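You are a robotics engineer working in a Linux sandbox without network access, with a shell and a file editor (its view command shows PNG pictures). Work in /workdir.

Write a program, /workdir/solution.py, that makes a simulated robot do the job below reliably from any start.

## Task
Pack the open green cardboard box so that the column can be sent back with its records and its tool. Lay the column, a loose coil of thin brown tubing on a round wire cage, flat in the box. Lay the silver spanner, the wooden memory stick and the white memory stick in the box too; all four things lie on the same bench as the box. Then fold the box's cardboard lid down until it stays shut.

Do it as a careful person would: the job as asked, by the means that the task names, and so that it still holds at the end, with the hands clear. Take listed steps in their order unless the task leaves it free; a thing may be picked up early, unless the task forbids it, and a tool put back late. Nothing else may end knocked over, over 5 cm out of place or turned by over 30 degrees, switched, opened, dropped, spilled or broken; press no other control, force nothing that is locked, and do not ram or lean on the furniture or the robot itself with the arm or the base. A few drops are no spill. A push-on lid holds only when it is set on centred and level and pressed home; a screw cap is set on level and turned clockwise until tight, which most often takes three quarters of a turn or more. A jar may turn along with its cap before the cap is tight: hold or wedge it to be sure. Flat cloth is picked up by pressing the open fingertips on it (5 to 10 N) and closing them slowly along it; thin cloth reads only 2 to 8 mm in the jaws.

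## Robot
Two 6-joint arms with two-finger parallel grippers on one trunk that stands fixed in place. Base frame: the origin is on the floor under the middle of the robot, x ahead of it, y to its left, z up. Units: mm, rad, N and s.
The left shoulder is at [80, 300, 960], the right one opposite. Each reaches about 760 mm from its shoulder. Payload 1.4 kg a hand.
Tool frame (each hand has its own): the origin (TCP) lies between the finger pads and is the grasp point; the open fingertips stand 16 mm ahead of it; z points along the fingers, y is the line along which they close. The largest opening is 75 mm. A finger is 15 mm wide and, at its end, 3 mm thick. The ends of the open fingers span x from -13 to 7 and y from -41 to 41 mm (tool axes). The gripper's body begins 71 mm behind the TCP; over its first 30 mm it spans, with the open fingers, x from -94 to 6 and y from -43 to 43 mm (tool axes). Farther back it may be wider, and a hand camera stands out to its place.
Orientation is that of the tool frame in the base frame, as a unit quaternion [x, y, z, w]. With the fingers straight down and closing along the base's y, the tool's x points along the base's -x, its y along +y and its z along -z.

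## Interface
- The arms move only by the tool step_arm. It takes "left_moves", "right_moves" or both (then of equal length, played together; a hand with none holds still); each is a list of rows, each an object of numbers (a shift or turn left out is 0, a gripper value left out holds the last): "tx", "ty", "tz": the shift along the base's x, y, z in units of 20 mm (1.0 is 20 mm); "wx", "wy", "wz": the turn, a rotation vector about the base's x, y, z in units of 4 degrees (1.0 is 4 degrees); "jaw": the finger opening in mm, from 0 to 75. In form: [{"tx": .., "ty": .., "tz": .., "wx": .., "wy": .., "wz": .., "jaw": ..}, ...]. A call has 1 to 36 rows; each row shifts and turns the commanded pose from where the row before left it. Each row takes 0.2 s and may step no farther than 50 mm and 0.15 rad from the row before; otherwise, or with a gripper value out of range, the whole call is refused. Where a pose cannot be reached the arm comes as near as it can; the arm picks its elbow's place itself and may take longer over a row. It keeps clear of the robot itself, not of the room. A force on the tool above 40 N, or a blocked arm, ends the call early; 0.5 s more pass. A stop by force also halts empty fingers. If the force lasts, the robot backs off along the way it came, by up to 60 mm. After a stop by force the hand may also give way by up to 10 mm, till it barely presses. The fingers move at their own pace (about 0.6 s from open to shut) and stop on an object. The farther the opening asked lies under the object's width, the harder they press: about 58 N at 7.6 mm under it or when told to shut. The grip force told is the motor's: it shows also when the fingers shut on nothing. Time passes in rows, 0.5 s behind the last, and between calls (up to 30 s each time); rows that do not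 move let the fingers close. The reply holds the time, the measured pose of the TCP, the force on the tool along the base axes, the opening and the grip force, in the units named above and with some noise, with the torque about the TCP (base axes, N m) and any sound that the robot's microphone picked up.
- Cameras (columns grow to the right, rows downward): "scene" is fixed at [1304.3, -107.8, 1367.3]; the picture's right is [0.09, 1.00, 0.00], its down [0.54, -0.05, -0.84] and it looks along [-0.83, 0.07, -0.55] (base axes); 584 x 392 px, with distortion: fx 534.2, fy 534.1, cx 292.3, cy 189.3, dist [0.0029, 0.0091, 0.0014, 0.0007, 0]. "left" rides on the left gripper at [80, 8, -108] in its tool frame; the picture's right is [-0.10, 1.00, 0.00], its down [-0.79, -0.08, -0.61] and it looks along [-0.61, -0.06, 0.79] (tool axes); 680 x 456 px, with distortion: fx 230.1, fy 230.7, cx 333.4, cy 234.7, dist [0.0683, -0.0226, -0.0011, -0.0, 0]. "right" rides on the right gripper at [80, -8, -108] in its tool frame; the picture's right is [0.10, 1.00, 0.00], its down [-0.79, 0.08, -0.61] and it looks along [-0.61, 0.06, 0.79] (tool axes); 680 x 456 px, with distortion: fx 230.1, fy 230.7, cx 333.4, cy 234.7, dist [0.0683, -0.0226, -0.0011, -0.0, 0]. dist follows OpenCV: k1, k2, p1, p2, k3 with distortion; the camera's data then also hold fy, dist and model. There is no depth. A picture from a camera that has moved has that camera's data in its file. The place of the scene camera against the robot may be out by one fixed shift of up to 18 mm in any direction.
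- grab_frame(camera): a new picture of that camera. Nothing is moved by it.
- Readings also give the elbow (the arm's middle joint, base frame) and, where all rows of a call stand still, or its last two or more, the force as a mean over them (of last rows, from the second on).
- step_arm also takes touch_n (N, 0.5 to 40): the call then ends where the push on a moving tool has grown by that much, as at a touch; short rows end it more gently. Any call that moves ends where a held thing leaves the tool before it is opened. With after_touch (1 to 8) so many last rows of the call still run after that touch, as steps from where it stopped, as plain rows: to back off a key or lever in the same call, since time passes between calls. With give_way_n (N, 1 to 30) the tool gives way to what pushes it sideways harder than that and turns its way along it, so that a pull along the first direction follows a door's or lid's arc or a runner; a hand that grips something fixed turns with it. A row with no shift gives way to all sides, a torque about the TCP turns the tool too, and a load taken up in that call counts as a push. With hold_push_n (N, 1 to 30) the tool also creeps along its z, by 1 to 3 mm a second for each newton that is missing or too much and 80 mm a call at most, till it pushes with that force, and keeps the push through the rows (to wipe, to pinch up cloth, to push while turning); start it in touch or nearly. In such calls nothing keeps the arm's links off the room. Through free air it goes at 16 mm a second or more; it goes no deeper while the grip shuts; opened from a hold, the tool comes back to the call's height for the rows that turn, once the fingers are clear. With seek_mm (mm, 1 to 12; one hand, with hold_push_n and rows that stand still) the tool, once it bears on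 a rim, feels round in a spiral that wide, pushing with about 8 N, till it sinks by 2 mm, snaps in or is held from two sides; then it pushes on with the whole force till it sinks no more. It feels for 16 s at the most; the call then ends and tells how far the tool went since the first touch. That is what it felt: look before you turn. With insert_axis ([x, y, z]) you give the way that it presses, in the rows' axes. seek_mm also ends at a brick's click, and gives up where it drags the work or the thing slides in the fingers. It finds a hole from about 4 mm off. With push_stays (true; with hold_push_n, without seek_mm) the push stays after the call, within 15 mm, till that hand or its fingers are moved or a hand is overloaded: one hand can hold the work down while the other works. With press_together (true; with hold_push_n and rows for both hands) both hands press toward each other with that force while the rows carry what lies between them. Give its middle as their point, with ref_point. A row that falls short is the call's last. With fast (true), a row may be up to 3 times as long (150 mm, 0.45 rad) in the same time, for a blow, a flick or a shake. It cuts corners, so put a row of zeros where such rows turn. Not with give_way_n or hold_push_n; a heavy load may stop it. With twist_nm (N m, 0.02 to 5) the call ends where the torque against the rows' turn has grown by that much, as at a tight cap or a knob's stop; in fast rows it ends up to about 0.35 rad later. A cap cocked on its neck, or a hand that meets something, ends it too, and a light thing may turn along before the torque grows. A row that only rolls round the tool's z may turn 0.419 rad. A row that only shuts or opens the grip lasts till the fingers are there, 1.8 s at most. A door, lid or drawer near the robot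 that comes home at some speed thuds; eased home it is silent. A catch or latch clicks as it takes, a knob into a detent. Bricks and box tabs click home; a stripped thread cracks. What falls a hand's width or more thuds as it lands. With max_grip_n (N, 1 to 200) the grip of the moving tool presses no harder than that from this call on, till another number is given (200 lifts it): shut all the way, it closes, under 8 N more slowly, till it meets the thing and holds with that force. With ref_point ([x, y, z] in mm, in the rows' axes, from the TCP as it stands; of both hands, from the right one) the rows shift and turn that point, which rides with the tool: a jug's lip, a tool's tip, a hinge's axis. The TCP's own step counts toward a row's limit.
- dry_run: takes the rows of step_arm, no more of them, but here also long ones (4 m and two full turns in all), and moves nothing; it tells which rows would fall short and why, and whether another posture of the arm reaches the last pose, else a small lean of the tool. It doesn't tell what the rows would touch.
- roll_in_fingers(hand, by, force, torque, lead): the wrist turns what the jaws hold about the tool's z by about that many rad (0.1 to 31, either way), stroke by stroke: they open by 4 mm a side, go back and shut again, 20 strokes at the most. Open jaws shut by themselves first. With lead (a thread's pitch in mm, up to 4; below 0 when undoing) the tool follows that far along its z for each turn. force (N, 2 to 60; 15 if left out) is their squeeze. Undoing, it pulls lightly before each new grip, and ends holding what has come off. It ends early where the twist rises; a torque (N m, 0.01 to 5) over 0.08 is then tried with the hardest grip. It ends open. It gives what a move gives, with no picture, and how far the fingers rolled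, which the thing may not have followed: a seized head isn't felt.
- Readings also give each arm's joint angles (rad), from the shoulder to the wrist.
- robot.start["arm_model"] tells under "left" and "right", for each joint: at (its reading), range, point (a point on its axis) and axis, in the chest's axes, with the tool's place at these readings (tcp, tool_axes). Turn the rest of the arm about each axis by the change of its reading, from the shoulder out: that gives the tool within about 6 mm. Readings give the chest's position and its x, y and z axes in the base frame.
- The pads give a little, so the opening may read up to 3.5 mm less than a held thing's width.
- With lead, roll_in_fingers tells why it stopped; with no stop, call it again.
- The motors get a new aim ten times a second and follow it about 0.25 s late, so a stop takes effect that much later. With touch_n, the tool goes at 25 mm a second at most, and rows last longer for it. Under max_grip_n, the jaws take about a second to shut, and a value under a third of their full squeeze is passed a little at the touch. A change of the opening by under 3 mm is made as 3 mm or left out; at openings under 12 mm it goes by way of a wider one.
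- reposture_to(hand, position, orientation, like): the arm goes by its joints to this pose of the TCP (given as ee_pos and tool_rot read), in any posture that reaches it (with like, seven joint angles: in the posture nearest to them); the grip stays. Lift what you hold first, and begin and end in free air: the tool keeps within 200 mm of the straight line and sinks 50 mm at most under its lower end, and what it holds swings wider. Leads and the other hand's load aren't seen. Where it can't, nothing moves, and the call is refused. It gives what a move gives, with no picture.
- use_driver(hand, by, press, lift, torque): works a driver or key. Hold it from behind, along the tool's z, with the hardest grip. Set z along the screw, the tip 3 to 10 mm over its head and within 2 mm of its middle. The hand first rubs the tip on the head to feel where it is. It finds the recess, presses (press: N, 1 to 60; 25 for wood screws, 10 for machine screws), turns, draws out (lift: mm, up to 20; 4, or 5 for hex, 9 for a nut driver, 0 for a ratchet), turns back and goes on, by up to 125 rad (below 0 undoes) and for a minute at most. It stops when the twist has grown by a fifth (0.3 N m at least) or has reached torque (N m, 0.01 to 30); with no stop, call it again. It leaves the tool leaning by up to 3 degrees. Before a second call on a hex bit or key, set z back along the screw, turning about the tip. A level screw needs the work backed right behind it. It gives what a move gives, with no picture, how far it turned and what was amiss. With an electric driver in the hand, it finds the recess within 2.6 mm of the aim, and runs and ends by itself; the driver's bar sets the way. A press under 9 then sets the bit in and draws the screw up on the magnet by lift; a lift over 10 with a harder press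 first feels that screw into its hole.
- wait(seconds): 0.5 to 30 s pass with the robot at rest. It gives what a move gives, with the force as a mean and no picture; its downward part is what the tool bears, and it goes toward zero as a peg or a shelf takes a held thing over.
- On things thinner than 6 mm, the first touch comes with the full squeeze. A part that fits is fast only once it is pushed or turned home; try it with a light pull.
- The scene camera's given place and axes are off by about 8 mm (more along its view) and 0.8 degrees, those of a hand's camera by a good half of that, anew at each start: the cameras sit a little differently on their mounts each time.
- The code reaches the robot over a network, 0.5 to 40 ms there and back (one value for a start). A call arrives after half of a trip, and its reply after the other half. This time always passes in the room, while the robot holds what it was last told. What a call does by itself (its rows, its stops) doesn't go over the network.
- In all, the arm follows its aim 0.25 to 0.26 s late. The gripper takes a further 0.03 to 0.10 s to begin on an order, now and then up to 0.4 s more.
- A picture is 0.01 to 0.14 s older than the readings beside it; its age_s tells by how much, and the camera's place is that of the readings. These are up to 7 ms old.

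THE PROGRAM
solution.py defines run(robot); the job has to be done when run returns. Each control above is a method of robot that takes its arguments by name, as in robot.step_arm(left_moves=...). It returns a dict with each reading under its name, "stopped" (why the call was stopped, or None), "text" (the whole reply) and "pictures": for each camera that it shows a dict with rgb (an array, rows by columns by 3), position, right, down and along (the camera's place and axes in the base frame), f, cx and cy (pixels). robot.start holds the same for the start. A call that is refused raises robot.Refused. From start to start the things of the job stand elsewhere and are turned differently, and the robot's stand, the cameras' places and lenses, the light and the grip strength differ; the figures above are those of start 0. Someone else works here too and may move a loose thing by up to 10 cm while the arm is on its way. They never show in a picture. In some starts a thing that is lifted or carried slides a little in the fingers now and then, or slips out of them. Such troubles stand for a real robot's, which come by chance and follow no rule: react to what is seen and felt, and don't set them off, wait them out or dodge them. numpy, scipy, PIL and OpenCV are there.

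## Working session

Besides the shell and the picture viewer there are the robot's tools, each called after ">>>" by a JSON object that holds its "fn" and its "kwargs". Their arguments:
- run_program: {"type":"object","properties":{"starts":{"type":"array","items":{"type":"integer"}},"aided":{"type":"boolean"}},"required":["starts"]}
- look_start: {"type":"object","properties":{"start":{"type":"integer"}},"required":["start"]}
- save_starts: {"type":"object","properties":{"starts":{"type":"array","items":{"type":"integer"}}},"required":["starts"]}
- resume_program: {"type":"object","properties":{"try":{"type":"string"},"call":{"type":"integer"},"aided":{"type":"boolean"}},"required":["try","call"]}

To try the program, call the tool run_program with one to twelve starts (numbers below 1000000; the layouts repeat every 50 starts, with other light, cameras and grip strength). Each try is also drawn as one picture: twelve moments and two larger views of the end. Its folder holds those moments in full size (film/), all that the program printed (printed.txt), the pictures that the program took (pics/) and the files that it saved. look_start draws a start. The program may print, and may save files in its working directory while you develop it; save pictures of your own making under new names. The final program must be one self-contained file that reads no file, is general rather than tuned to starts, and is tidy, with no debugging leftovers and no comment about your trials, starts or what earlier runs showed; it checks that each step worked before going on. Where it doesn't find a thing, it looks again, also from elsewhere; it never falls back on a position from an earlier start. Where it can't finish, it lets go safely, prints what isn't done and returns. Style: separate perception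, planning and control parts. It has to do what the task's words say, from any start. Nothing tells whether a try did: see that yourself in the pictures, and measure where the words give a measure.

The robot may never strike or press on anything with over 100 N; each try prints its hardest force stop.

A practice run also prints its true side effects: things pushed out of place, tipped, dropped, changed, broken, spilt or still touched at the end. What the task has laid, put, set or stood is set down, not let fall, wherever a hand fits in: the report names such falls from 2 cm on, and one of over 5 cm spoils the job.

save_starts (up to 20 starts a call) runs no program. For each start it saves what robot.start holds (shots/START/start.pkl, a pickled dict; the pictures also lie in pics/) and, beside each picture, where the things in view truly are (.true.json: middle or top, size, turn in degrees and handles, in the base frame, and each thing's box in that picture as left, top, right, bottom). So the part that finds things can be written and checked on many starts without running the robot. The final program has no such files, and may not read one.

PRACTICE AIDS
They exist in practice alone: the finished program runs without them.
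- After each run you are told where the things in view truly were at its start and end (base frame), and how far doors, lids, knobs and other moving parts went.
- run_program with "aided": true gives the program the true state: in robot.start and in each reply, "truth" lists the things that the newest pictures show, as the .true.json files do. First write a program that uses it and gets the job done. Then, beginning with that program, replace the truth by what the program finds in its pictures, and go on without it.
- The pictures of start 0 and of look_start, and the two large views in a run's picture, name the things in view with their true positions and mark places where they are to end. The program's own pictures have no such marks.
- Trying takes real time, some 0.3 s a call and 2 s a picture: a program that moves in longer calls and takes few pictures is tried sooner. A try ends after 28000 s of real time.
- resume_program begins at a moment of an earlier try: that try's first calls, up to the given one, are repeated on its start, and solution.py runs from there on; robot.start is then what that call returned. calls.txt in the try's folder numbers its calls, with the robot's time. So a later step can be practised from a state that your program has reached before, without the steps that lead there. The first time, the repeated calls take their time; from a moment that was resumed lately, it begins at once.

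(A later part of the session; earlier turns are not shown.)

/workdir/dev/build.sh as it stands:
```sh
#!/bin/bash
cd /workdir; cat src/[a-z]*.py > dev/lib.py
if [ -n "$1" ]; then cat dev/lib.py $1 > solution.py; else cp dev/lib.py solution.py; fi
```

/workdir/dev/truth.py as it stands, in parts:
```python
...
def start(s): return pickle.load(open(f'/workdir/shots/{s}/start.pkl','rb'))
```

```bash
cd /workdir && grep -n -E "SETBACK|pack|pick|plan_|touch_down|grip|BIGMISS|slide|swing" runs/024_start107/trace.txt | cut -c1-220 | head -90
```

```text
28:[   42 c25 p17] pack column
39:[   53 c32 p22]    plan_stage left (0.5, 1) 22
40:[   53 c32 p22] swing_lid 1.710422666954443
41:[   53 c32 p22]    plan_swing 2 [0.22, -0.95, 12.21, -0.39, 0.05, 0.01, 16.15, -0.96, 11.61, -0.37, 0.01, -0.01, 14.95]
42:[   53 c32 p22]    plan_swing 2 [-0.06, 0.68, 23.05, -2.62, -0.04, -0.06, 16.41, 0.69, 15.59, -2.74, 0.0, -0.0, 14.93]
50:[  104 c49 p25]    plan_legs 2 [('left', array([148.5, -51.8, 838. ]))]
51:[  104 c49 p25] slide_leg left [549.5  -4.2 108.9  98. ]
57:[  124 c60 p27]    grip left p [602.9 143.9 834.8] miss [-0.9  0.8 -3.2] F [5.3, -1.2, 0.6] jaw 2.9
60:[  130 c66 p28] pick left column (0.5, 1)
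61:[  130 c66 p28]    plan_transfer 1+9 grasp [44.1 33.9 -0.3] 0.42 lay [47.2  8.3] [150.6  -0.9  -8.7]
65:[  136 c70 p30]    plan_transfer 1+9 grasp [45.8 33.2 -0.3] 0.50 lay [46.7  8.6] [149.3  -1.4  -8. ]
70:[  146 c79 p32]    grip left p [650.2 413.2 767.5] miss [ 0.5  2.7 -1.6] F [4.4, -0.2, 1.0] jaw 19.1
72:[  148 c82 p33]    plan_lay [46.7  8.6] [149.3  -1.4  -8. ]
76:[  153 c85 p35]    plan_lay [46.7  8.6] [149.3  -1.4  -8. ]
80:[  161 c92 p35]    touch_down left p [577.1  91.6 794.8] miss [ 2.  -0.6  4.3] F [-1.4, 0.7, 1.7] jaw 19.1
86:[  169 c100 p37] pack spanner
92:[  169 c103 p40]    plan_stage right None 48
93:[  169 c103 p40]    plan_legs 8 [('left', array([148.5, -57.3, 838. ])), ('right', array([-135.8,  113.5,  896.7]))]
94:[  169 c103 p40] slide_leg left [552.5   3.2  91.5  97.2]
99:[  207 c113 p42]    grip left p [553.7 157.  833.7] miss [-1.3  0.7 -4.3] F [0.6, 0.4, -0.2] jaw 2.9
102:[  212 c119 p43] slide_leg right [555.   10.   74.   97.2]
108:[  229 c128 p45]    grip right p [ 448.5 -135.2  894.3] miss [ 0.2  0.9 -2.4] F [-5.2, 3.0, 0.1] jaw 1.4
111:[  236 c137 p46] pick right spanner None
112:[  236 c137 p46]    plan_transfer 15+24 grasp [-41.1  42.9   0.3] 0.31 lay [-67.2 -43.1] [-139.9  -14.7    0.1]
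113:[  240 c138 p46]    BIGMISS right p [ 404.7 -121.3  889.3] miss [10.  -2.8  5.3] F [1.3, 1.0, -3.3] jaw 56.5
117:[  249 c142 p48]    plan_transfer 16+23 grasp [-41.9  43.7   0.8] 0.38 lay [-68.3 -55.1] [-127.7  -12.4   10.3]
124:[  256 c148 p52]    plan_transfer 43+29 grasp [-22.3  47.6   1.1] 0.04 lay [-70.  -54.7] [-130.4  -16.6    0.5]
125:[  256 c148 p52] SETBACK the spanner lies less handily than it did
128:[  261 c149 p52] pack spanner
134:[  261 c152 p55]    plan_stage right None 68
135:[  261 c152 p55]    plan_legs 0 [('right', array([-148.5,  -56.1,  838. ]))]
136:[  261 c152 p55] slide_leg right [549.7  11.6  19.6  97.4]
141:[  284 c159 p57]    grip right p [ 563.  -146.8  834.3] miss [-1.4 -0.1 -3.7] F [-7.1, -2.5, 0.5] jaw 2.9
144:[  297 c173 p58] pick right spanner None
145:[  297 c173 p58]    plan_transfer 42+15 grasp [-28.   47.4   1.1] 0.57 lay [-67.8 -12.1] [-70.4 -10.3  -0.4]
146:[  300 c174 p58]    BIGMISS right p [435.3 -77.8 875.1] miss [9.6 6.2 4. ] F [-1.7, -0.5, -2.3] jaw 56.3
150:[  306 c178 p60]    plan_transfer 35+15 grasp [-28.7  47.1   0.8] 0.60 lay [-64.4 -11.6] [-70.4 -10.   -0.4]
154:[  312 c183 p62]    BIGMISS right p [ 715.8 -323.   804. ] miss [ 2.9  0.4 10.2] F [-8.2, -0.2, 1.0] jaw 63.2
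156:[  316 c187 p62]    touch_down right p [ 720.5 -326.2  768.5] miss [ 2.4 -0.1  9.1] F [-4.0, 0.2, 1.9] jaw 63.2
157:[  319 c188 p62]    grip right p [ 727.8 -328.1  770.5] miss [ 9.7 -2.  11.1] F [-3.6, -1.0, 2.7] jaw 0.0
158:[  319 c188 p62] SETBACK the fingers have missed the spanner
161:[  328 c192 p62] pack spanner
167:[  328 c195 p65]    plan_stage right None 27
168:[  328 c195 p65] pick right spanner None
169:[  328 c195 p65]    plan_transfer 14+13 grasp [-19.1  45.6   0.4] 0.98 lay [-62.3  -0.1] [-71.3  -8.5  -0.1]
173:[  338 c198 p67]    plan_transfer 15+12 grasp [-15.2  45.6   0.7] 0.99 lay [-61.7   0.1] [-71.3  -8.6   0. ]
177:[  345 c202 p69]    BIGMISS right p [ 707.2 -314.6  789. ] miss [ -5.7   1.7 -15.8] F [-2.5, 0.0, -1.1] jaw 41.8
178:[  346 c203 p69]    BIGMISS right p [ 718.8 -317.3  803.6] miss [ 3.6 -0.6  9.6] F [-7.5, 0.3, 0.7] jaw 41.8
180:[  352 c209 p69]    touch_down right p [ 721.5 -318.9  767.7] miss [ 0.7 -0.8  8.2] F [-4.1, 1.1, 3.2] jaw 41.8
181:[  354 c210 p69]    grip right p [ 724.4 -320.   768.1] miss [ 3.6 -1.9  8.6] F [-1.0, 0.5, 1.5] jaw 11.9
182:[  355 c211 p69]    BIGMISS right p [ 710.3 -318.   772.3] miss [-6.5 -0.8 -9.9] F [-3.9, 0.7, -1.5] jaw 11.9
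183:[  357 c212 p69] SETBACK the right arm was stopped in row 3 (right hand): the held thing left the tool; the commanded pose is now the measured one
187:[  366 c217 p69] pack spanner
193:[  366 c220 p72]    plan_stage right None 22
194:[  366 c220 p72] pick right spanner None
195:[  366 c220 p72]    plan_transfer 10+12 grasp [-10.8  42.9  -0.1] -0.83 lay [-64.1  -6.5] [109.6   7.5  -1.7]
199:[  376 c223 p74]    plan_transfer 10+11 grasp [-10.2  42.5   0.3] 0.85 lay [-62.8  -6.8] [-70.7  -7.5   1.8]
204:[  388 c233 p76]    touch_down right p [ 712.8 -321.3  767.6] miss [ 0.9 -0.   7.7] F [-11.3, 0.6, 4.1] jaw 38.6
205:[  390 c234 p76]    grip right p [ 716.  -322.9  767.8] miss [ 4.1 -1.7  7.9] F [-1.7, 0.2, 2.3] jaw 11.3
206:[  391 c235 p76]    BIGMISS right p [ 701.9 -322.6  773.1] miss [-6.3 -1.9 -9.4] F [6.0, -0.8, -2.7] jaw 11.3
208:[  392 c237 p77]    plan_lay [-62.8  -6.8] [-70.7  -7.5   1.8]
213:[  404 c246 p79]    touch_down right p [503.9 -49.  783.9] miss [1.5 0.2 4.3] F [-1.8, -1.2, 2.5] jaw 11.3
218:[  411 c253 p81] pack wooden memory stick
223:[  411 c256 p84]    plan_stage right None 14
224:[  411 c256 p84] pick right wooden memory stick None
225:[  411 c256 p84]    plan_transfer 12+2 grasp [68.  39.6 -4.3] 0.12 lay [43.6 11.9] [36.3 -0.   1.5]
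229:[  420 c259 p86]    plan_transfer 13+2 grasp [68.  40.7 -4.3] 0.08 lay [46.8  8.2] [40.8 -0.   0.2]
234:[  430 c267 p88]    touch_down right p [ 643.6 -258.   768.2] miss [-0.7 -2.   7.3] F [-4.7, -1.7, 3.7] jaw 51.9
235:[  432 c268 p88]    grip right p [ 644.6 -256.3  767.6] miss [ 0.3 -0.4  6.8] F [-0.8, -0.4, 3.8] jaw 20.0
237:[  434 c271 p89]    plan_lay [46.8  8.2] [40.8 -0.   0.2]
242:[  445 c280 p91]    touch_down right p [586.   25.8 772.2] miss [2.6 1.9 5.2] F [-9.2, -6.0, 4.4] jaw 20.0
247:[  452 c287 p93] pack white memory stick
251:[  452 c290 p96]    plan_stage right None 1
252:[  452 c290 p96] pick right white memory stick None
253:[  452 c290 p96]    plan_transfer 0+1 grasp [ 4.4 10.6 -0.5] 0.04 lay [-103.9    5.7] [19.2  2.8  0.3]
260:[  467 c296 p100]    plan_transfer 0+1 grasp [-19.6  10.5   0.5] 0.07 lay [-103.9   20.2] [19.2  2.6  0.1]
265:[  481 c308 p102]    touch_down right p [ 572.6 -396.5  767.5] miss [ 1.7 -0.7  6.6] F [-2.9, 0.5, 2.3] jaw 42.0
266:[  483 c309 p102]    grip right p [ 573.2 -397.3  767.9] miss [ 2.3 -1.5  7. ] F [0.6, 0.2, 2.1] jaw 18.3
268:[  485 c312 p103]    plan_lay [-103.9   20.2] [19.2  2.6  0.1]
273:[  497 c321 p105]    touch_down right p [439.6 -10.1 772.9] miss [-1.1 -0.9  4.8] F [-1.9, -1.8, 2.5] jaw 18.3
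278:[  504 c329 p108]    plan_legs 0 [('right', array([-148.5,  -58.5,  838. ]))]
279:[  504 c329 p108] slide_leg right [550.4  -2.3  88.7  97.4]
284:[  517 c339 p110]    grip right p [428.2 -96.6 836.3] miss [-0.5  0.1 -1.7] F [-0.8, -1.8, -1.1] jaw 2.9
288:[  531 c355 p113] swing_lid 0.10471975511965978
289:[  531 c355 p113]    plan_swing 3 [-0.46, -0.38, 21.67, -0.29, -0.42, -0.41, 36.35, -0.37, 12.85, 0.31, -0.25, 0.06, 20.82]
290:[  531 c355 p113]    plan_swing 3 [0.35, 0.38, 18.94, -3.05, 0.41, 0.09, 38.34, 0.37, 13.2, -3.41, 0.26, -0.06, 21.13]
```

```bash
cd /workdir && cat > solution.py <<'EOF'
def run(robot):
    print({k: v for k, v in robot.start.items() if k.startswith("right") or k in ("t", "text", "stopped")})
    robot.grab_frame(camera="right"); robot.grab_frame(camera="scene")
EOF
cat runs/024_start108/printed.txt | head
```

```text
Setback: the right arm is held up
The box is packed and shut.
```

>>> {"fn": "resume_program", "kwargs": {"try": "024_start108", "call": 125, "aided": true}}

```text
start 108: the program ran to its end; ended at 189 s after 2 calls; force stops 0; side effects: none; picture: runs/025_start108/film.png
truly, at the start (base frame, mm): capillary column middle [504.0, 388.0, 767.0], turned -84.0 degrees; column box top [634.0, 111.0, 753.0], turned -2.0 degrees; wooden memory stick middle [508.0, -145.0, 755.0], turned -104.0 degrees; white memory stick middle [467.0, -251.0, 754.0], turned 2.0 degrees; 10 mm spanner middle [678.0, -236.0, 753.0], turned -146.0 degrees; column box lid middle [637.0, 200.0, 955.0], turned to 79.9 degrees (shut 0.0, open 100.0)
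truly, at the end (base frame, mm): capillary column middle [678.0, 105.0, 771.0], turned -13.0 degrees; column box top [634.0, 111.0, 753.0], turned -2.0 degrees; wooden memory stick middle [508.0, -145.0, 755.0], turned -104.0 degrees; white memory stick middle [467.0, -251.0, 754.0], turned 2.0 degrees; 10 mm spanner middle [566.0, 86.0, 757.0], turned -93.0 degrees; column box lid middle [638.0, 230.0, 956.0], turned to 96.2 degrees (shut 0.0, open 100.0); column box middle [634.0, 111.0, 799.0], turned -2.0 degrees; vial cap middle [854.0, -50.0, 782.0], turned -90.0 degrees; sample vial middle [854.0, -50.0, 768.0], turned -90.0 degrees; vial cap middle [854.0, -93.0, 782.0], turned -90.0 degrees; vial cap middle [897.0, -50.0, 782.0], turned -90.0 degrees; vial cap middle [854.0, -150.0, 782.0], turned -90.0 degrees; sample vial middle [854.0, -150.0, 768.0], turned -90.0 degrees; preparation rack middle [890.0, -100.0, 761.0], turned -90.0 degrees; vial cap middle [897.0, -107.0, 782.0], turned -90.0 degrees; sample vial middle [897.0, -107.0, 768.0], turned -90.0 degrees
truly, parts that move: column box lid turns from 0 (shut) to 100 (open) degrees: 79.9 at the start, 79.9 to 96.2 on the way, 96.2 at the end
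{'stopped': None, 'text': "t: 189.2\nleft_ee_pos: [337.1, 449.1, 970.6]\nleft_tool_rot: [0.155, 0.98, -0.024, 0.122]\nleft_ft_force: [1.5, 1.2, -0.2]\nleft_moment: [0.05, -0.02, 0.0]\nleft_gripper_width: 75.1\nleft_grasp_force: 0.2\nleft_joint angles: [-0.492, 0.122, 0.0, 1.714, 1.136, 1.386, -0.791]\nleft_elbow: [106.0, 325.0, 1221.9]\nright_ee_pos: [563.3, 83.2, 844.1]\nright_tool_rot: [0.675, -0.663, -0.087, -0.312]\nright_ft_force: [-8.3, -7.0, -0.3]\nright_moment: [-0.04, 0.03, -0.03]\nright_gripper_width: 24.8\nright_grasp_force: 0.0\nright_joint angles: [0.635, 1.171, 0.0, 0.653, 0.703, 1.311, -0.871]\nright_elbow: [271.9, -143.9, 1062.8]\nright joints allow a turn about the tool's z of: [0.349, -1.047]\nchest position: [0.0, 0.1, 959.9]\nchest axes: [[1.0, 0.0, 0.0], [0.0, 1.0, 0.0], [0.0, 0.0, 1.0]]", 't': 189.2, 'right_ee_pos': [563.3, 83.2, 844.1], 'right_tool_rot': [0.675, -0.663, -0.087, -0.312], 'right_ft_force': [-8.3, -7.0, -0.3], 'right_moment': [-0.04, 0.03, -0.03], 'right_gripper_width': 24.8, 'right_grasp_force': 0.0, 'right_joint angles': [0.635, 1.171, 0.0, 0.653, 0.703, 1.311, -0.871], 'right_elbow': [271.9, -143.9, 1062.8], "right joints allow a turn about the tool's z of": [0.349, -1.047]}
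```

>>> {"fn": "resume_program", "kwargs": {"try": "024_start108", "call": 124}}

```text
start 108: the program ran to its end; ended at 188 s after 2 calls; force stops 0; side effects: none; picture: runs/026_start108/film.png
truly, at the start (base frame, mm): capillary column middle [504.0, 388.0, 767.0], turned -84.0 degrees; column box top [634.0, 111.0, 753.0], turned -2.0 degrees; wooden memory stick middle [508.0, -145.0, 755.0], turned -104.0 degrees; white memory stick middle [467.0, -251.0, 754.0], turned 2.0 degrees; 10 mm spanner middle [678.0, -236.0, 753.0], turned -146.0 degrees; column box lid middle [637.0, 200.0, 955.0], turned to 79.9 degrees (shut 0.0, open 100.0)
truly, at the end (base frame, mm): capillary column middle [678.0, 105.0, 771.0], turned -13.0 degrees; column box top [634.0, 111.0, 753.0], turned -2.0 degrees; wooden memory stick middle [508.0, -145.0, 755.0], turned -104.0 degrees; white memory stick middle [467.0, -251.0, 754.0], turned 2.0 degrees; 10 mm spanner middle [566.0, 86.0, 757.0], turned -93.0 degrees; column box lid middle [638.0, 230.0, 956.0], turned to 96.2 degrees (shut 0.0, open 100.0); column box middle [634.0, 111.0, 799.0], turned -2.0 degrees; vial cap middle [854.0, -50.0, 782.0], turned -90.0 degrees; sample vial middle [854.0, -50.0, 768.0], turned -90.0 degrees; vial cap middle [854.0, -93.0, 782.0], turned -90.0 degrees; vial cap middle [897.0, -50.0, 782.0], turned -90.0 degrees; vial cap middle [854.0, -150.0, 782.0], turned -90.0 degrees; sample vial middle [854.0, -150.0, 768.0], turned -90.0 degrees; preparation rack middle [890.0, -100.0, 761.0], turned -90.0 degrees; vial cap middle [897.0, -107.0, 782.0], turned -90.0 degrees; sample vial middle [897.0, -107.0, 768.0], turned -90.0 degrees
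truly, parts that move: column box lid turns from 0 (shut) to 100 (open) degrees: 79.9 at the start, 79.9 to 96.2 on the way, 96.2 at the end
{'stopped': None, 'text': "t: 187.8\nleft_ee_pos: [337.1, 449.1, 970.6]\nleft_tool_rot: [0.155, 0.98, -0.024, 0.122]\nleft_ft_force: [1.5, 1.2, -0.2]\nleft_moment: [0.05, -0.02, 0.0]\nleft_gripper_width: 75.1\nleft_grasp_force: 0.2\nleft_joint angles: [-0.492, 0.122, 0.0, 1.714, 1.136, 1.386, -0.791]\nleft_elbow: [106.0, 325.0, 1221.9]\nright_ee_pos: [554.4, 77.9, 795.1]\nright_tool_rot: [0.678, -0.672, -0.09, -0.284]\nright_ft_force: [14.3, 8.9, -2.9]\nright_moment: [-0.1, 0.09, -0.04]\nright_gripper_width: 24.8\nright_grasp_force: 0.0\nright_joint angles: [0.637, 1.222, 0.0, 0.721, 0.644, 1.314, -0.869]\nright_elbow: [275.9, -139.9, 1049.8]\nright joints allow a turn about the tool's z of: [0.524, -1.047]\nchest position: [0.0, 0.1, 959.9]\nchest axes: [[1.0, 0.0, 0.0], [0.0, 1.0, 0.0], [0.0, 0.0, 1.0]]", 't': 187.8, 'right_ee_pos': [554.4, 77.9, 795.1], 'right_tool_rot': [0.678, -0.672, -0.09, -0.284], 'right_ft_force': [14.3, 8.9, -2.9], 'right_moment': [-0.1, 0.09, -0.04], 'right_gripper_width': 24.8, 'right_grasp_force': 0.0, 'right_joint angles': [0.637, 1.222, 0.0, 0.721, 0.644, 1.314, -0.869], 'right_elbow': [275.9, -139.9, 1049.8], "right joints allow a turn about the tool's z of": [0.524, -1.047]}
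```

>>> {"fn": "resume_program", "kwargs": {"try": "024_start108", "call": 123}}

```text
start 108: the program ran to its end; ended at 187 s after 2 calls; force stops 0; side effects: column box is still touched; picture: runs/027_start108/film.png
truly, at the start (base frame, mm): capillary column middle [504.0, 388.0, 767.0], turned -84.0 degrees; column box top [634.0, 111.0, 753.0], turned -2.0 degrees; wooden memory stick middle [508.0, -145.0, 755.0], turned -104.0 degrees; white memory stick middle [467.0, -251.0, 754.0], turned 2.0 degrees; 10 mm spanner middle [678.0, -236.0, 753.0], turned -146.0 degrees; column box lid middle [637.0, 200.0, 955.0], turned to 79.9 degrees (shut 0.0, open 100.0)
truly, at the end (base frame, mm): capillary column middle [678.0, 105.0, 771.0], turned -13.0 degrees; column box top [634.0, 111.0, 753.0], turned -2.0 degrees; wooden memory stick middle [508.0, -145.0, 755.0], turned -104.0 degrees; white memory stick middle [467.0, -251.0, 754.0], turned 2.0 degrees; 10 mm spanner middle [566.0, 86.0, 757.0], turned -93.0 degrees; column box lid middle [638.0, 230.0, 956.0], turned to 96.2 degrees (shut 0.0, open 100.0); column box middle [634.0, 111.0, 799.0], turned -2.0 degrees; sample vial middle [854.0, -50.0, 768.0], turned -90.0 degrees; vial cap middle [854.0, -50.0, 782.0], turned -90.0 degrees; vial cap middle [854.0, -93.0, 782.0], turned -90.0 degrees; vial cap middle [897.0, -50.0, 782.0], turned -90.0 degrees; sample vial middle [854.0, -150.0, 768.0], turned -90.0 degrees; vial cap middle [854.0, -150.0, 782.0], turned -90.0 degrees; preparation rack middle [890.0, -100.0, 761.0], turned -90.0 degrees; sample vial middle [897.0, -107.0, 768.0], turned -90.0 degrees; vial cap middle [897.0, -107.0, 782.0], turned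 -90.0 degrees
truly, parts that move: column box lid turns from 0 (shut) to 100 (open) degrees: 79.9 at the start, 79.9 to 96.2 on the way, 96.2 at the end
{'stopped': None, 'text': "t: 186.9\nleft_ee_pos: [337.1, 449.1, 970.6]\nleft_tool_rot: [0.155, 0.98, -0.024, 0.122]\nleft_ft_force: [1.5, 1.3, -0.2]\nleft_mean force: [1.9, 0.65, -0.21]\nleft_moment: [-0.02, -0.03, 0.04]\nleft_gripper_width: 75.1\nleft_grasp_force: 0.1\nleft_joint angles: [-0.492, 0.122, 0.0, 1.714, 1.136, 1.386, -0.791]\nleft_elbow: [106.0, 325.0, 1222.0]\nright_ee_pos: [558.7, 82.4, 789.6]\nright_tool_rot: [0.677, -0.668, -0.089, -0.297]\nright_ft_force: [-1.7, 0.2, 0.9]\nright_mean force: [-0.91, -1.1, 0.76]\nright_moment: [-0.04, -0.05, 0.03]\nright_gripper_width: 24.8\nright_grasp_force: 0.0\nright_joint angles: [0.639, 1.234, 0.0, 0.731, 0.593, 1.314, -0.869]\nright_elbow: [275.9, -139.9, 1047.0]\nright joints allow a turn about the tool's z of: [0.524, -1.047]\nchest position: [0.0, 0.1, 959.9]\nchest axes: [[1.0, 0.0, 0.0], [0.0, 1.0, 0.0], [0.0, 0.0, 1.0]]", 't': 186.9, 'right_ee_pos': [558.7, 82.4, 789.6], 'right_tool_rot': [0.677, -0.668, -0.089, -0.297], 'right_ft_force': [-1.7, 0.2, 0.9], 'right_mean force': [-0.91, -1.1, 0.76], 'right_moment': [-0.04, -0.05, 0.03], 'right_gripper_width': 24.8, 'right_grasp_force': 0.0, 'right_joint angles': [0.639, 1.234, 0.0, 0.731, 0.593, 1.314, -0.869], 'right_elbow': [275.9, -139.9, 1047.0], "right joints allow a turn about the tool's z of": [0.524, -1.047]}
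```

```bash
cd /workdir && cp -r src src_before_tidy && dev/build.sh && awk '{ if (length($0) > 120) print FILENAME": "FNR": "length($0) }' src/*.py | wc -l && awk '{ if (length($0) > 120) print FILENAME":"FNR": "$0 }' src/*.py; python -c "import black" ; python -c "import yapf"; python -c "import autopep8"; python --version
```

```text
66
src/b_geom.py:248:             return replace(thing, centre=box.world(self.box.local(thing.centre)), yaw=thing.yaw + box.yaw - self.box.yaw)
src/b_geom.py:250:         return replace(self, box=box, things=[moved(each) if self.box.holds(each.centre) else each for each in self.things])
src/c_view.py:18:         rings = [np.array([(x0, 0, z), (6, 0, z), (6, thick, z), (x0, thin, z)]) for z, x0, thin, thick in FINGER_SECTIONS]
src/c_view.py:167:     return offsets[best] + 0.25 * np.clip((before - after) / np.minimum(before - 2 * at + after, -1e-9), -1, 1), merit[rows, best] > 0
src/c_view.py:195:     good = (inner - outer > 0.04) & (inner > 0.04) & (outer < 0.05) & (contrast > 0.012) & ~blind & (np.abs(offsets) <= reach)
src/c_view.py:232: LID_LABEL = corners(np.linspace(-122, -18, 8), np.linspace(32, 181, 10), [CARD / 2])    # the white label, in the lid's frame
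src/c_view.py:255:     """Points of the fingers' outline, the pixels at which the dark ends there, their normals, and how many were sought."""
src/c_view.py:256:     pairs = np.array([pair for line in FINGER_OUTLINES for pair in zip(line, line[1:])]) + [0, view.jaws[view.camera] / 2, 0]
src/d1_track.py:12:     POSTURE = np.array([*np.array([0.05, 0.08, 0.08, 0.15, 0.1, 0.1]) * DEG, 0.3, 0.3, 0.3])     # change from picture to picture
src/d1_track.py:19:         self.mounts = {hand: chained(inverted(self.first_poses[hand]), told_pose(start["pictures"][hand])) for hand in HANDS}
src/d1_track.py:34:         return self.first_poses[hand][0] + errors[6:] - self.nominal[hand].forward(self.first_angles[hand] + errors[:6])[0]
src/d1_track.py:54:         return shifted(chained(self.tool_pose(camera, view.angles[camera], state), self.mount(camera, state)), state[self.SLACK])
src/d1_track.py:82:         return Fit(state, np.linalg.inv(info), close, close / max(expected, 1), float((state - mean) @ prior @ (state - mean)))
src/d1_track.py:98:         return self.fit(view.camera, mean, cov, measure, (20, 10, 5, 3) if view.camera == "scene" else (45, 30, 15, 8, 4, 3))
src/d2_things.py:17:     return corners(np.linspace(x0, x1, int((x1 - x0) / step) + 1), np.linspace(y0, y1, int((y1 - y0) / step) + 1), [0])[:, :2]
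src/d2_things.py:40:     COLUMN: Template(17, [(ORANGE, 0.25, np.vstack([arc(r, 48)[k * 12:k * 12 + 12] for r in (72, 74, 76)])) for k in range(4)],
src/d2_things.py:43:                           (METAL, 0.25, arc(5.5, 8, -62)), (METAL, 0.25, np.vstack([patch(52, 64, y, y) for y in (-7, 7)]))],
src/d2_things.py:44:                       [patch(-48, 42, 8, 12, 4), patch(-48, 42, -12, -8, 4), patch(-82, -75, -4, 4), patch(75, 82, -4, 4)], 0.45),
src/d2_things.py:46:                                (METAL, 0.1, patch(23, 31, -4, 4))], border(-32, 20, 10.5) + [patch(24, 28, -10, 10)], 0.5),
src/d2_things.py:48:                               (METAL, 0.25, patch(12, 21, -4.5, 4.5, 3))], border(-22.5, 9.5, 9.5) + [patch(25, 29, -8, 8)], 0.35),
src/d2_things.py:99:     """What some views show of a level plane, but for the known things: how much each spot has of each look. Rows run along x."""
src/d2_things.py:106:         self.points = np.stack([*np.meshgrid(xs, ys, indexing="ij"), np.full((len(xs), len(ys)), height, np.float32)], -1)
src/d2_things.py:128:         light, tint = np.log(0.3 * red + 0.6 * green + 0.1 * blue + 0.03), (blue - 0.75 * green - 0.25 * red) / (green + 0.05)
src/d2_things.py:130:         ground_light, ground_tint, ground_verdure = (local_median(values, seen, int(66 / self.STEP)) for values in (light, tint, verdure))
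src/d2_things.py:146:         value, seen = (cv2.remap(np.ascontiguousarray(self.maps[..., k]), pixels, None, cv2.INTER_LINEAR).mean(1) for k in (look, -1))
src/d2_things.py:150:         parts, shares = np.array([self.read(look, points, poses) for look, _, points in template.parts]).transpose(1, 0, 2)
src/d2_things.py:156:         alone = 0.5 + 0.5 * plain[-1] if template.parts[0][0] == ORANGE else ramp(0.15 * plain[0] + 0.85 * plain[1:].mean(0), 0.2, 0.85)
src/d2_things.py:161:         pose, cost = refine(lambda trial: -self.scores(TEMPLATES[kind], trial), pose[None], pose - span, pose + span, rng, rounds=7)
src/d2_things.py:205:     return Thing(kind, centre, tag_direction(views, replace(world, front=0), centre) if kind is COLUMN else pose[2], score)
src/d2_things.py:218:     """The held column's pose in the tool frame. It may have swung about the fingers: the coil's colour shows how far."""
src/d4_eyes.py:21:             self.whites[camera] = np.percentile(picture["rgb"], 95, axis=(0, 1)).astype(np.float32) if white is None else white
src/d4_eyes.py:26:         view = View(camera, picture, self.whites[camera], angles, {hand: reading[hand + "_gripper_width"] for hand in HANDS})
src/d4_eyes.py:39:                 view.hide_solids([solid @ rot.T + p for solid in hand_solids(view.jaws[hand])], 4 if hand in self.mount_known else 12)
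src/d4_eyes.py:76:             self.box_known = self.settle(view, max(fits, key=lambda fit: fit.count * fit.share * (1.15 if fit is expected else 1)))
src/e_clear.py:66:     """An arm in its world, with the openings that its fingers will have, the balls of its load and those of the other arm."""
src/f_path.py:87:         index = next((j for j in range(len(path) - 1, index + 1, -1) if is_free(resample(path[[index, j]], 9)).all()), index + 1)
src/g_grasp.py:86:             cost += ramp(tip[:, 0], world.front + 8, world.front + 2) * shortfall(np.maximum(2 * side * apart[:, 2], 0), 5)
src/g_grasp.py:112:         gaps = np.minimum(gaps, THING_SCALE * (thing_distance(replace(other, centre=other.centre + 50 * UP), points) - balls[:, 3]))
src/g_grasp.py:149:     """A grasp and a place on the box's floor that suit each other; slot bounds the place along the box, from -1 to 1."""
src/g_grasp.py:154:         return grasp_cost(kinematics, world, thing, choice[:, :4]), lay_cost(kinematics, world, kind, hold, choice[:, 4:])
src/h_lid.py:55:     """Choices (flip, then place, inset, spin, tilt, twist, opening at the start and at the end) as (box, pose, opening)."""
src/h_lid.py:60:         steps.append((there, lid_pose(there, np.concatenate([now[..., :3], choice[..., :1], now[..., 3:5]], -1)), now[..., 5]))
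src/h_lid.py:78:         ends = [(backed_off(pose, LID_APPROACH - FINGER_TIP)[0] - box.lid_frame()[0]) @ box.lid_frame()[1] for box, pose, _ in (folds[0], folds[-1])]
src/h_lid.py:81:         return steps_cost(kinematics, steps, shortfall(hold, 18) + shortfall(out, 5) + 30 * wander ** 2 + choice[:, 6] / 30 + choice[:, 12] / 10)
src/h_lid.py:88:         samples[:, spin] = -np.pi / 2 * (1 + np.clip(samples[:, place] * 3, -1, 1)) + rng.normal(size=len(samples)) * 0.6
src/i_stage.py:26:     """A grip on a wall or on the lid (a pose in the box's frame) by which the hand can slide the box to the goal; and its cost."""
src/i_stage.py:85:                 places.append((place, 6 + (turns + abs(place.yaw - home.yaw) - abs(box.yaw - home.yaw)) / (25 * DEG) + shift / 60))
src/i_stage.py:126:             centre = world.box.world(np.array([np.mean(slot) * (BOX_HALF[0] - CAGE_OUTER), 0, FLOOR_Z + CAGE_HEIGHT / 2]))
src/j_look.py:18:         total += 60 * np.maximum(steepness - np.arcsin(unit(eye - points.mean(0))[:, 2]), 0) ** 2 + shortfall(-tool[1][:, 2, 2], 0.4)
src/j_look.py:19:         total += 20 * np.mean(np.any([rays_hit(solid, eye[:, None], points, 1) for solid in card_solids(body.world.box)], 0), 1)
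src/j_look.py:27:     samples = np.vstack([rng.uniform(low, high, (5000, 6)), np.clip(near + rng.normal(size=(1000, 6)) * 0.3, low, high)])
src/k_control.py:111:         time = np.r_[0, np.cumsum(np.maximum(np.linalg.norm(np.diff(p, axis=0), axis=1) / pace, turns / np.minimum(pace / 160, 0.1)) + 1e-6)]
src/m_job.py:27:         self.left_in_box = {}                   # for kinds that last left the fingers inside the box: whether they were set down
src/m_job.py:132:         self.travel(hand, plan_look(self.body(hand, WIDE_OPEN), mount, points, distance, steepness, near, earlier, self.rng), WIDE_OPEN)
src/m_job.py:137:         """Looks closely for a thing within reach of where it should be, if need be from two sides; whether it was found."""
src/m_job.py:150:         """Looks for a thing near where it was, else anywhere on the bench, else from other places; whether it was found."""
src/m_job.py:152:         loose = [each for each in SEEK_ORDER if each in self.things and (each is kind or not self.box.holds(self.things[each].centre))]
src/m_job.py:153:         seen = [each for each in loose if self.spot(each, views, around(self.things[each].centre, 120 + each.size[0] / 2))]
src/m_job.py:154:         if kind in seen or (kind in self.things and self.inspect(kind, 120)) or self.spot(kind, views, work_area(self.front)):
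src/m_job.py:158:                 view = self.peer(hand, corners((x - 50, x + 50), np.array([y - 50, y + 50]) * SIDES[hand], [FLOOR_Z + 5]), 260)
src/m_job.py:172:         """Brings an arm to joint angles, or with halt to the last roomy place before them. The opening changes on the way."""
src/m_job.py:195:         """Brings a hand near to a pose at the box and gives the views from there; makes sure that the box has not been moved."""
src/m_job.py:223:         """Gets a thing to lie in the box, from wherever it is. One that has fallen in is laid anew if it can be taken."""
src/m_job.py:227:                     return self.remarks.append(f"The {kind.name} went into the box and is nowhere else, but it is hidden.")
src/m_job.py:280:             error = misplacement(thing, [self.look_at_scene(), self.look_from(hand)], self.world.without(kind), self.rng)
src/m_job.py:282:                 across = turn(2, plan.grasp[0] - grasp_skew(thing, plan.grasp))[:, 1]       # from here this is seen best
Python 3.13.15Traceback (most recent call last):
  File "<string>", line 1, in <module>
    import black
ModuleNotFoundError: No module named 'black'
Traceback (most recent call last):
  File "<string>", line 1, in <module>
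    import yapf
ModuleNotFoundError: No module named 'yapf'
Traceback (most recent call last):
  File "<string>", line 1, in <module>
    import autopep8
ModuleNotFoundError: No module named 'autopep8'
```

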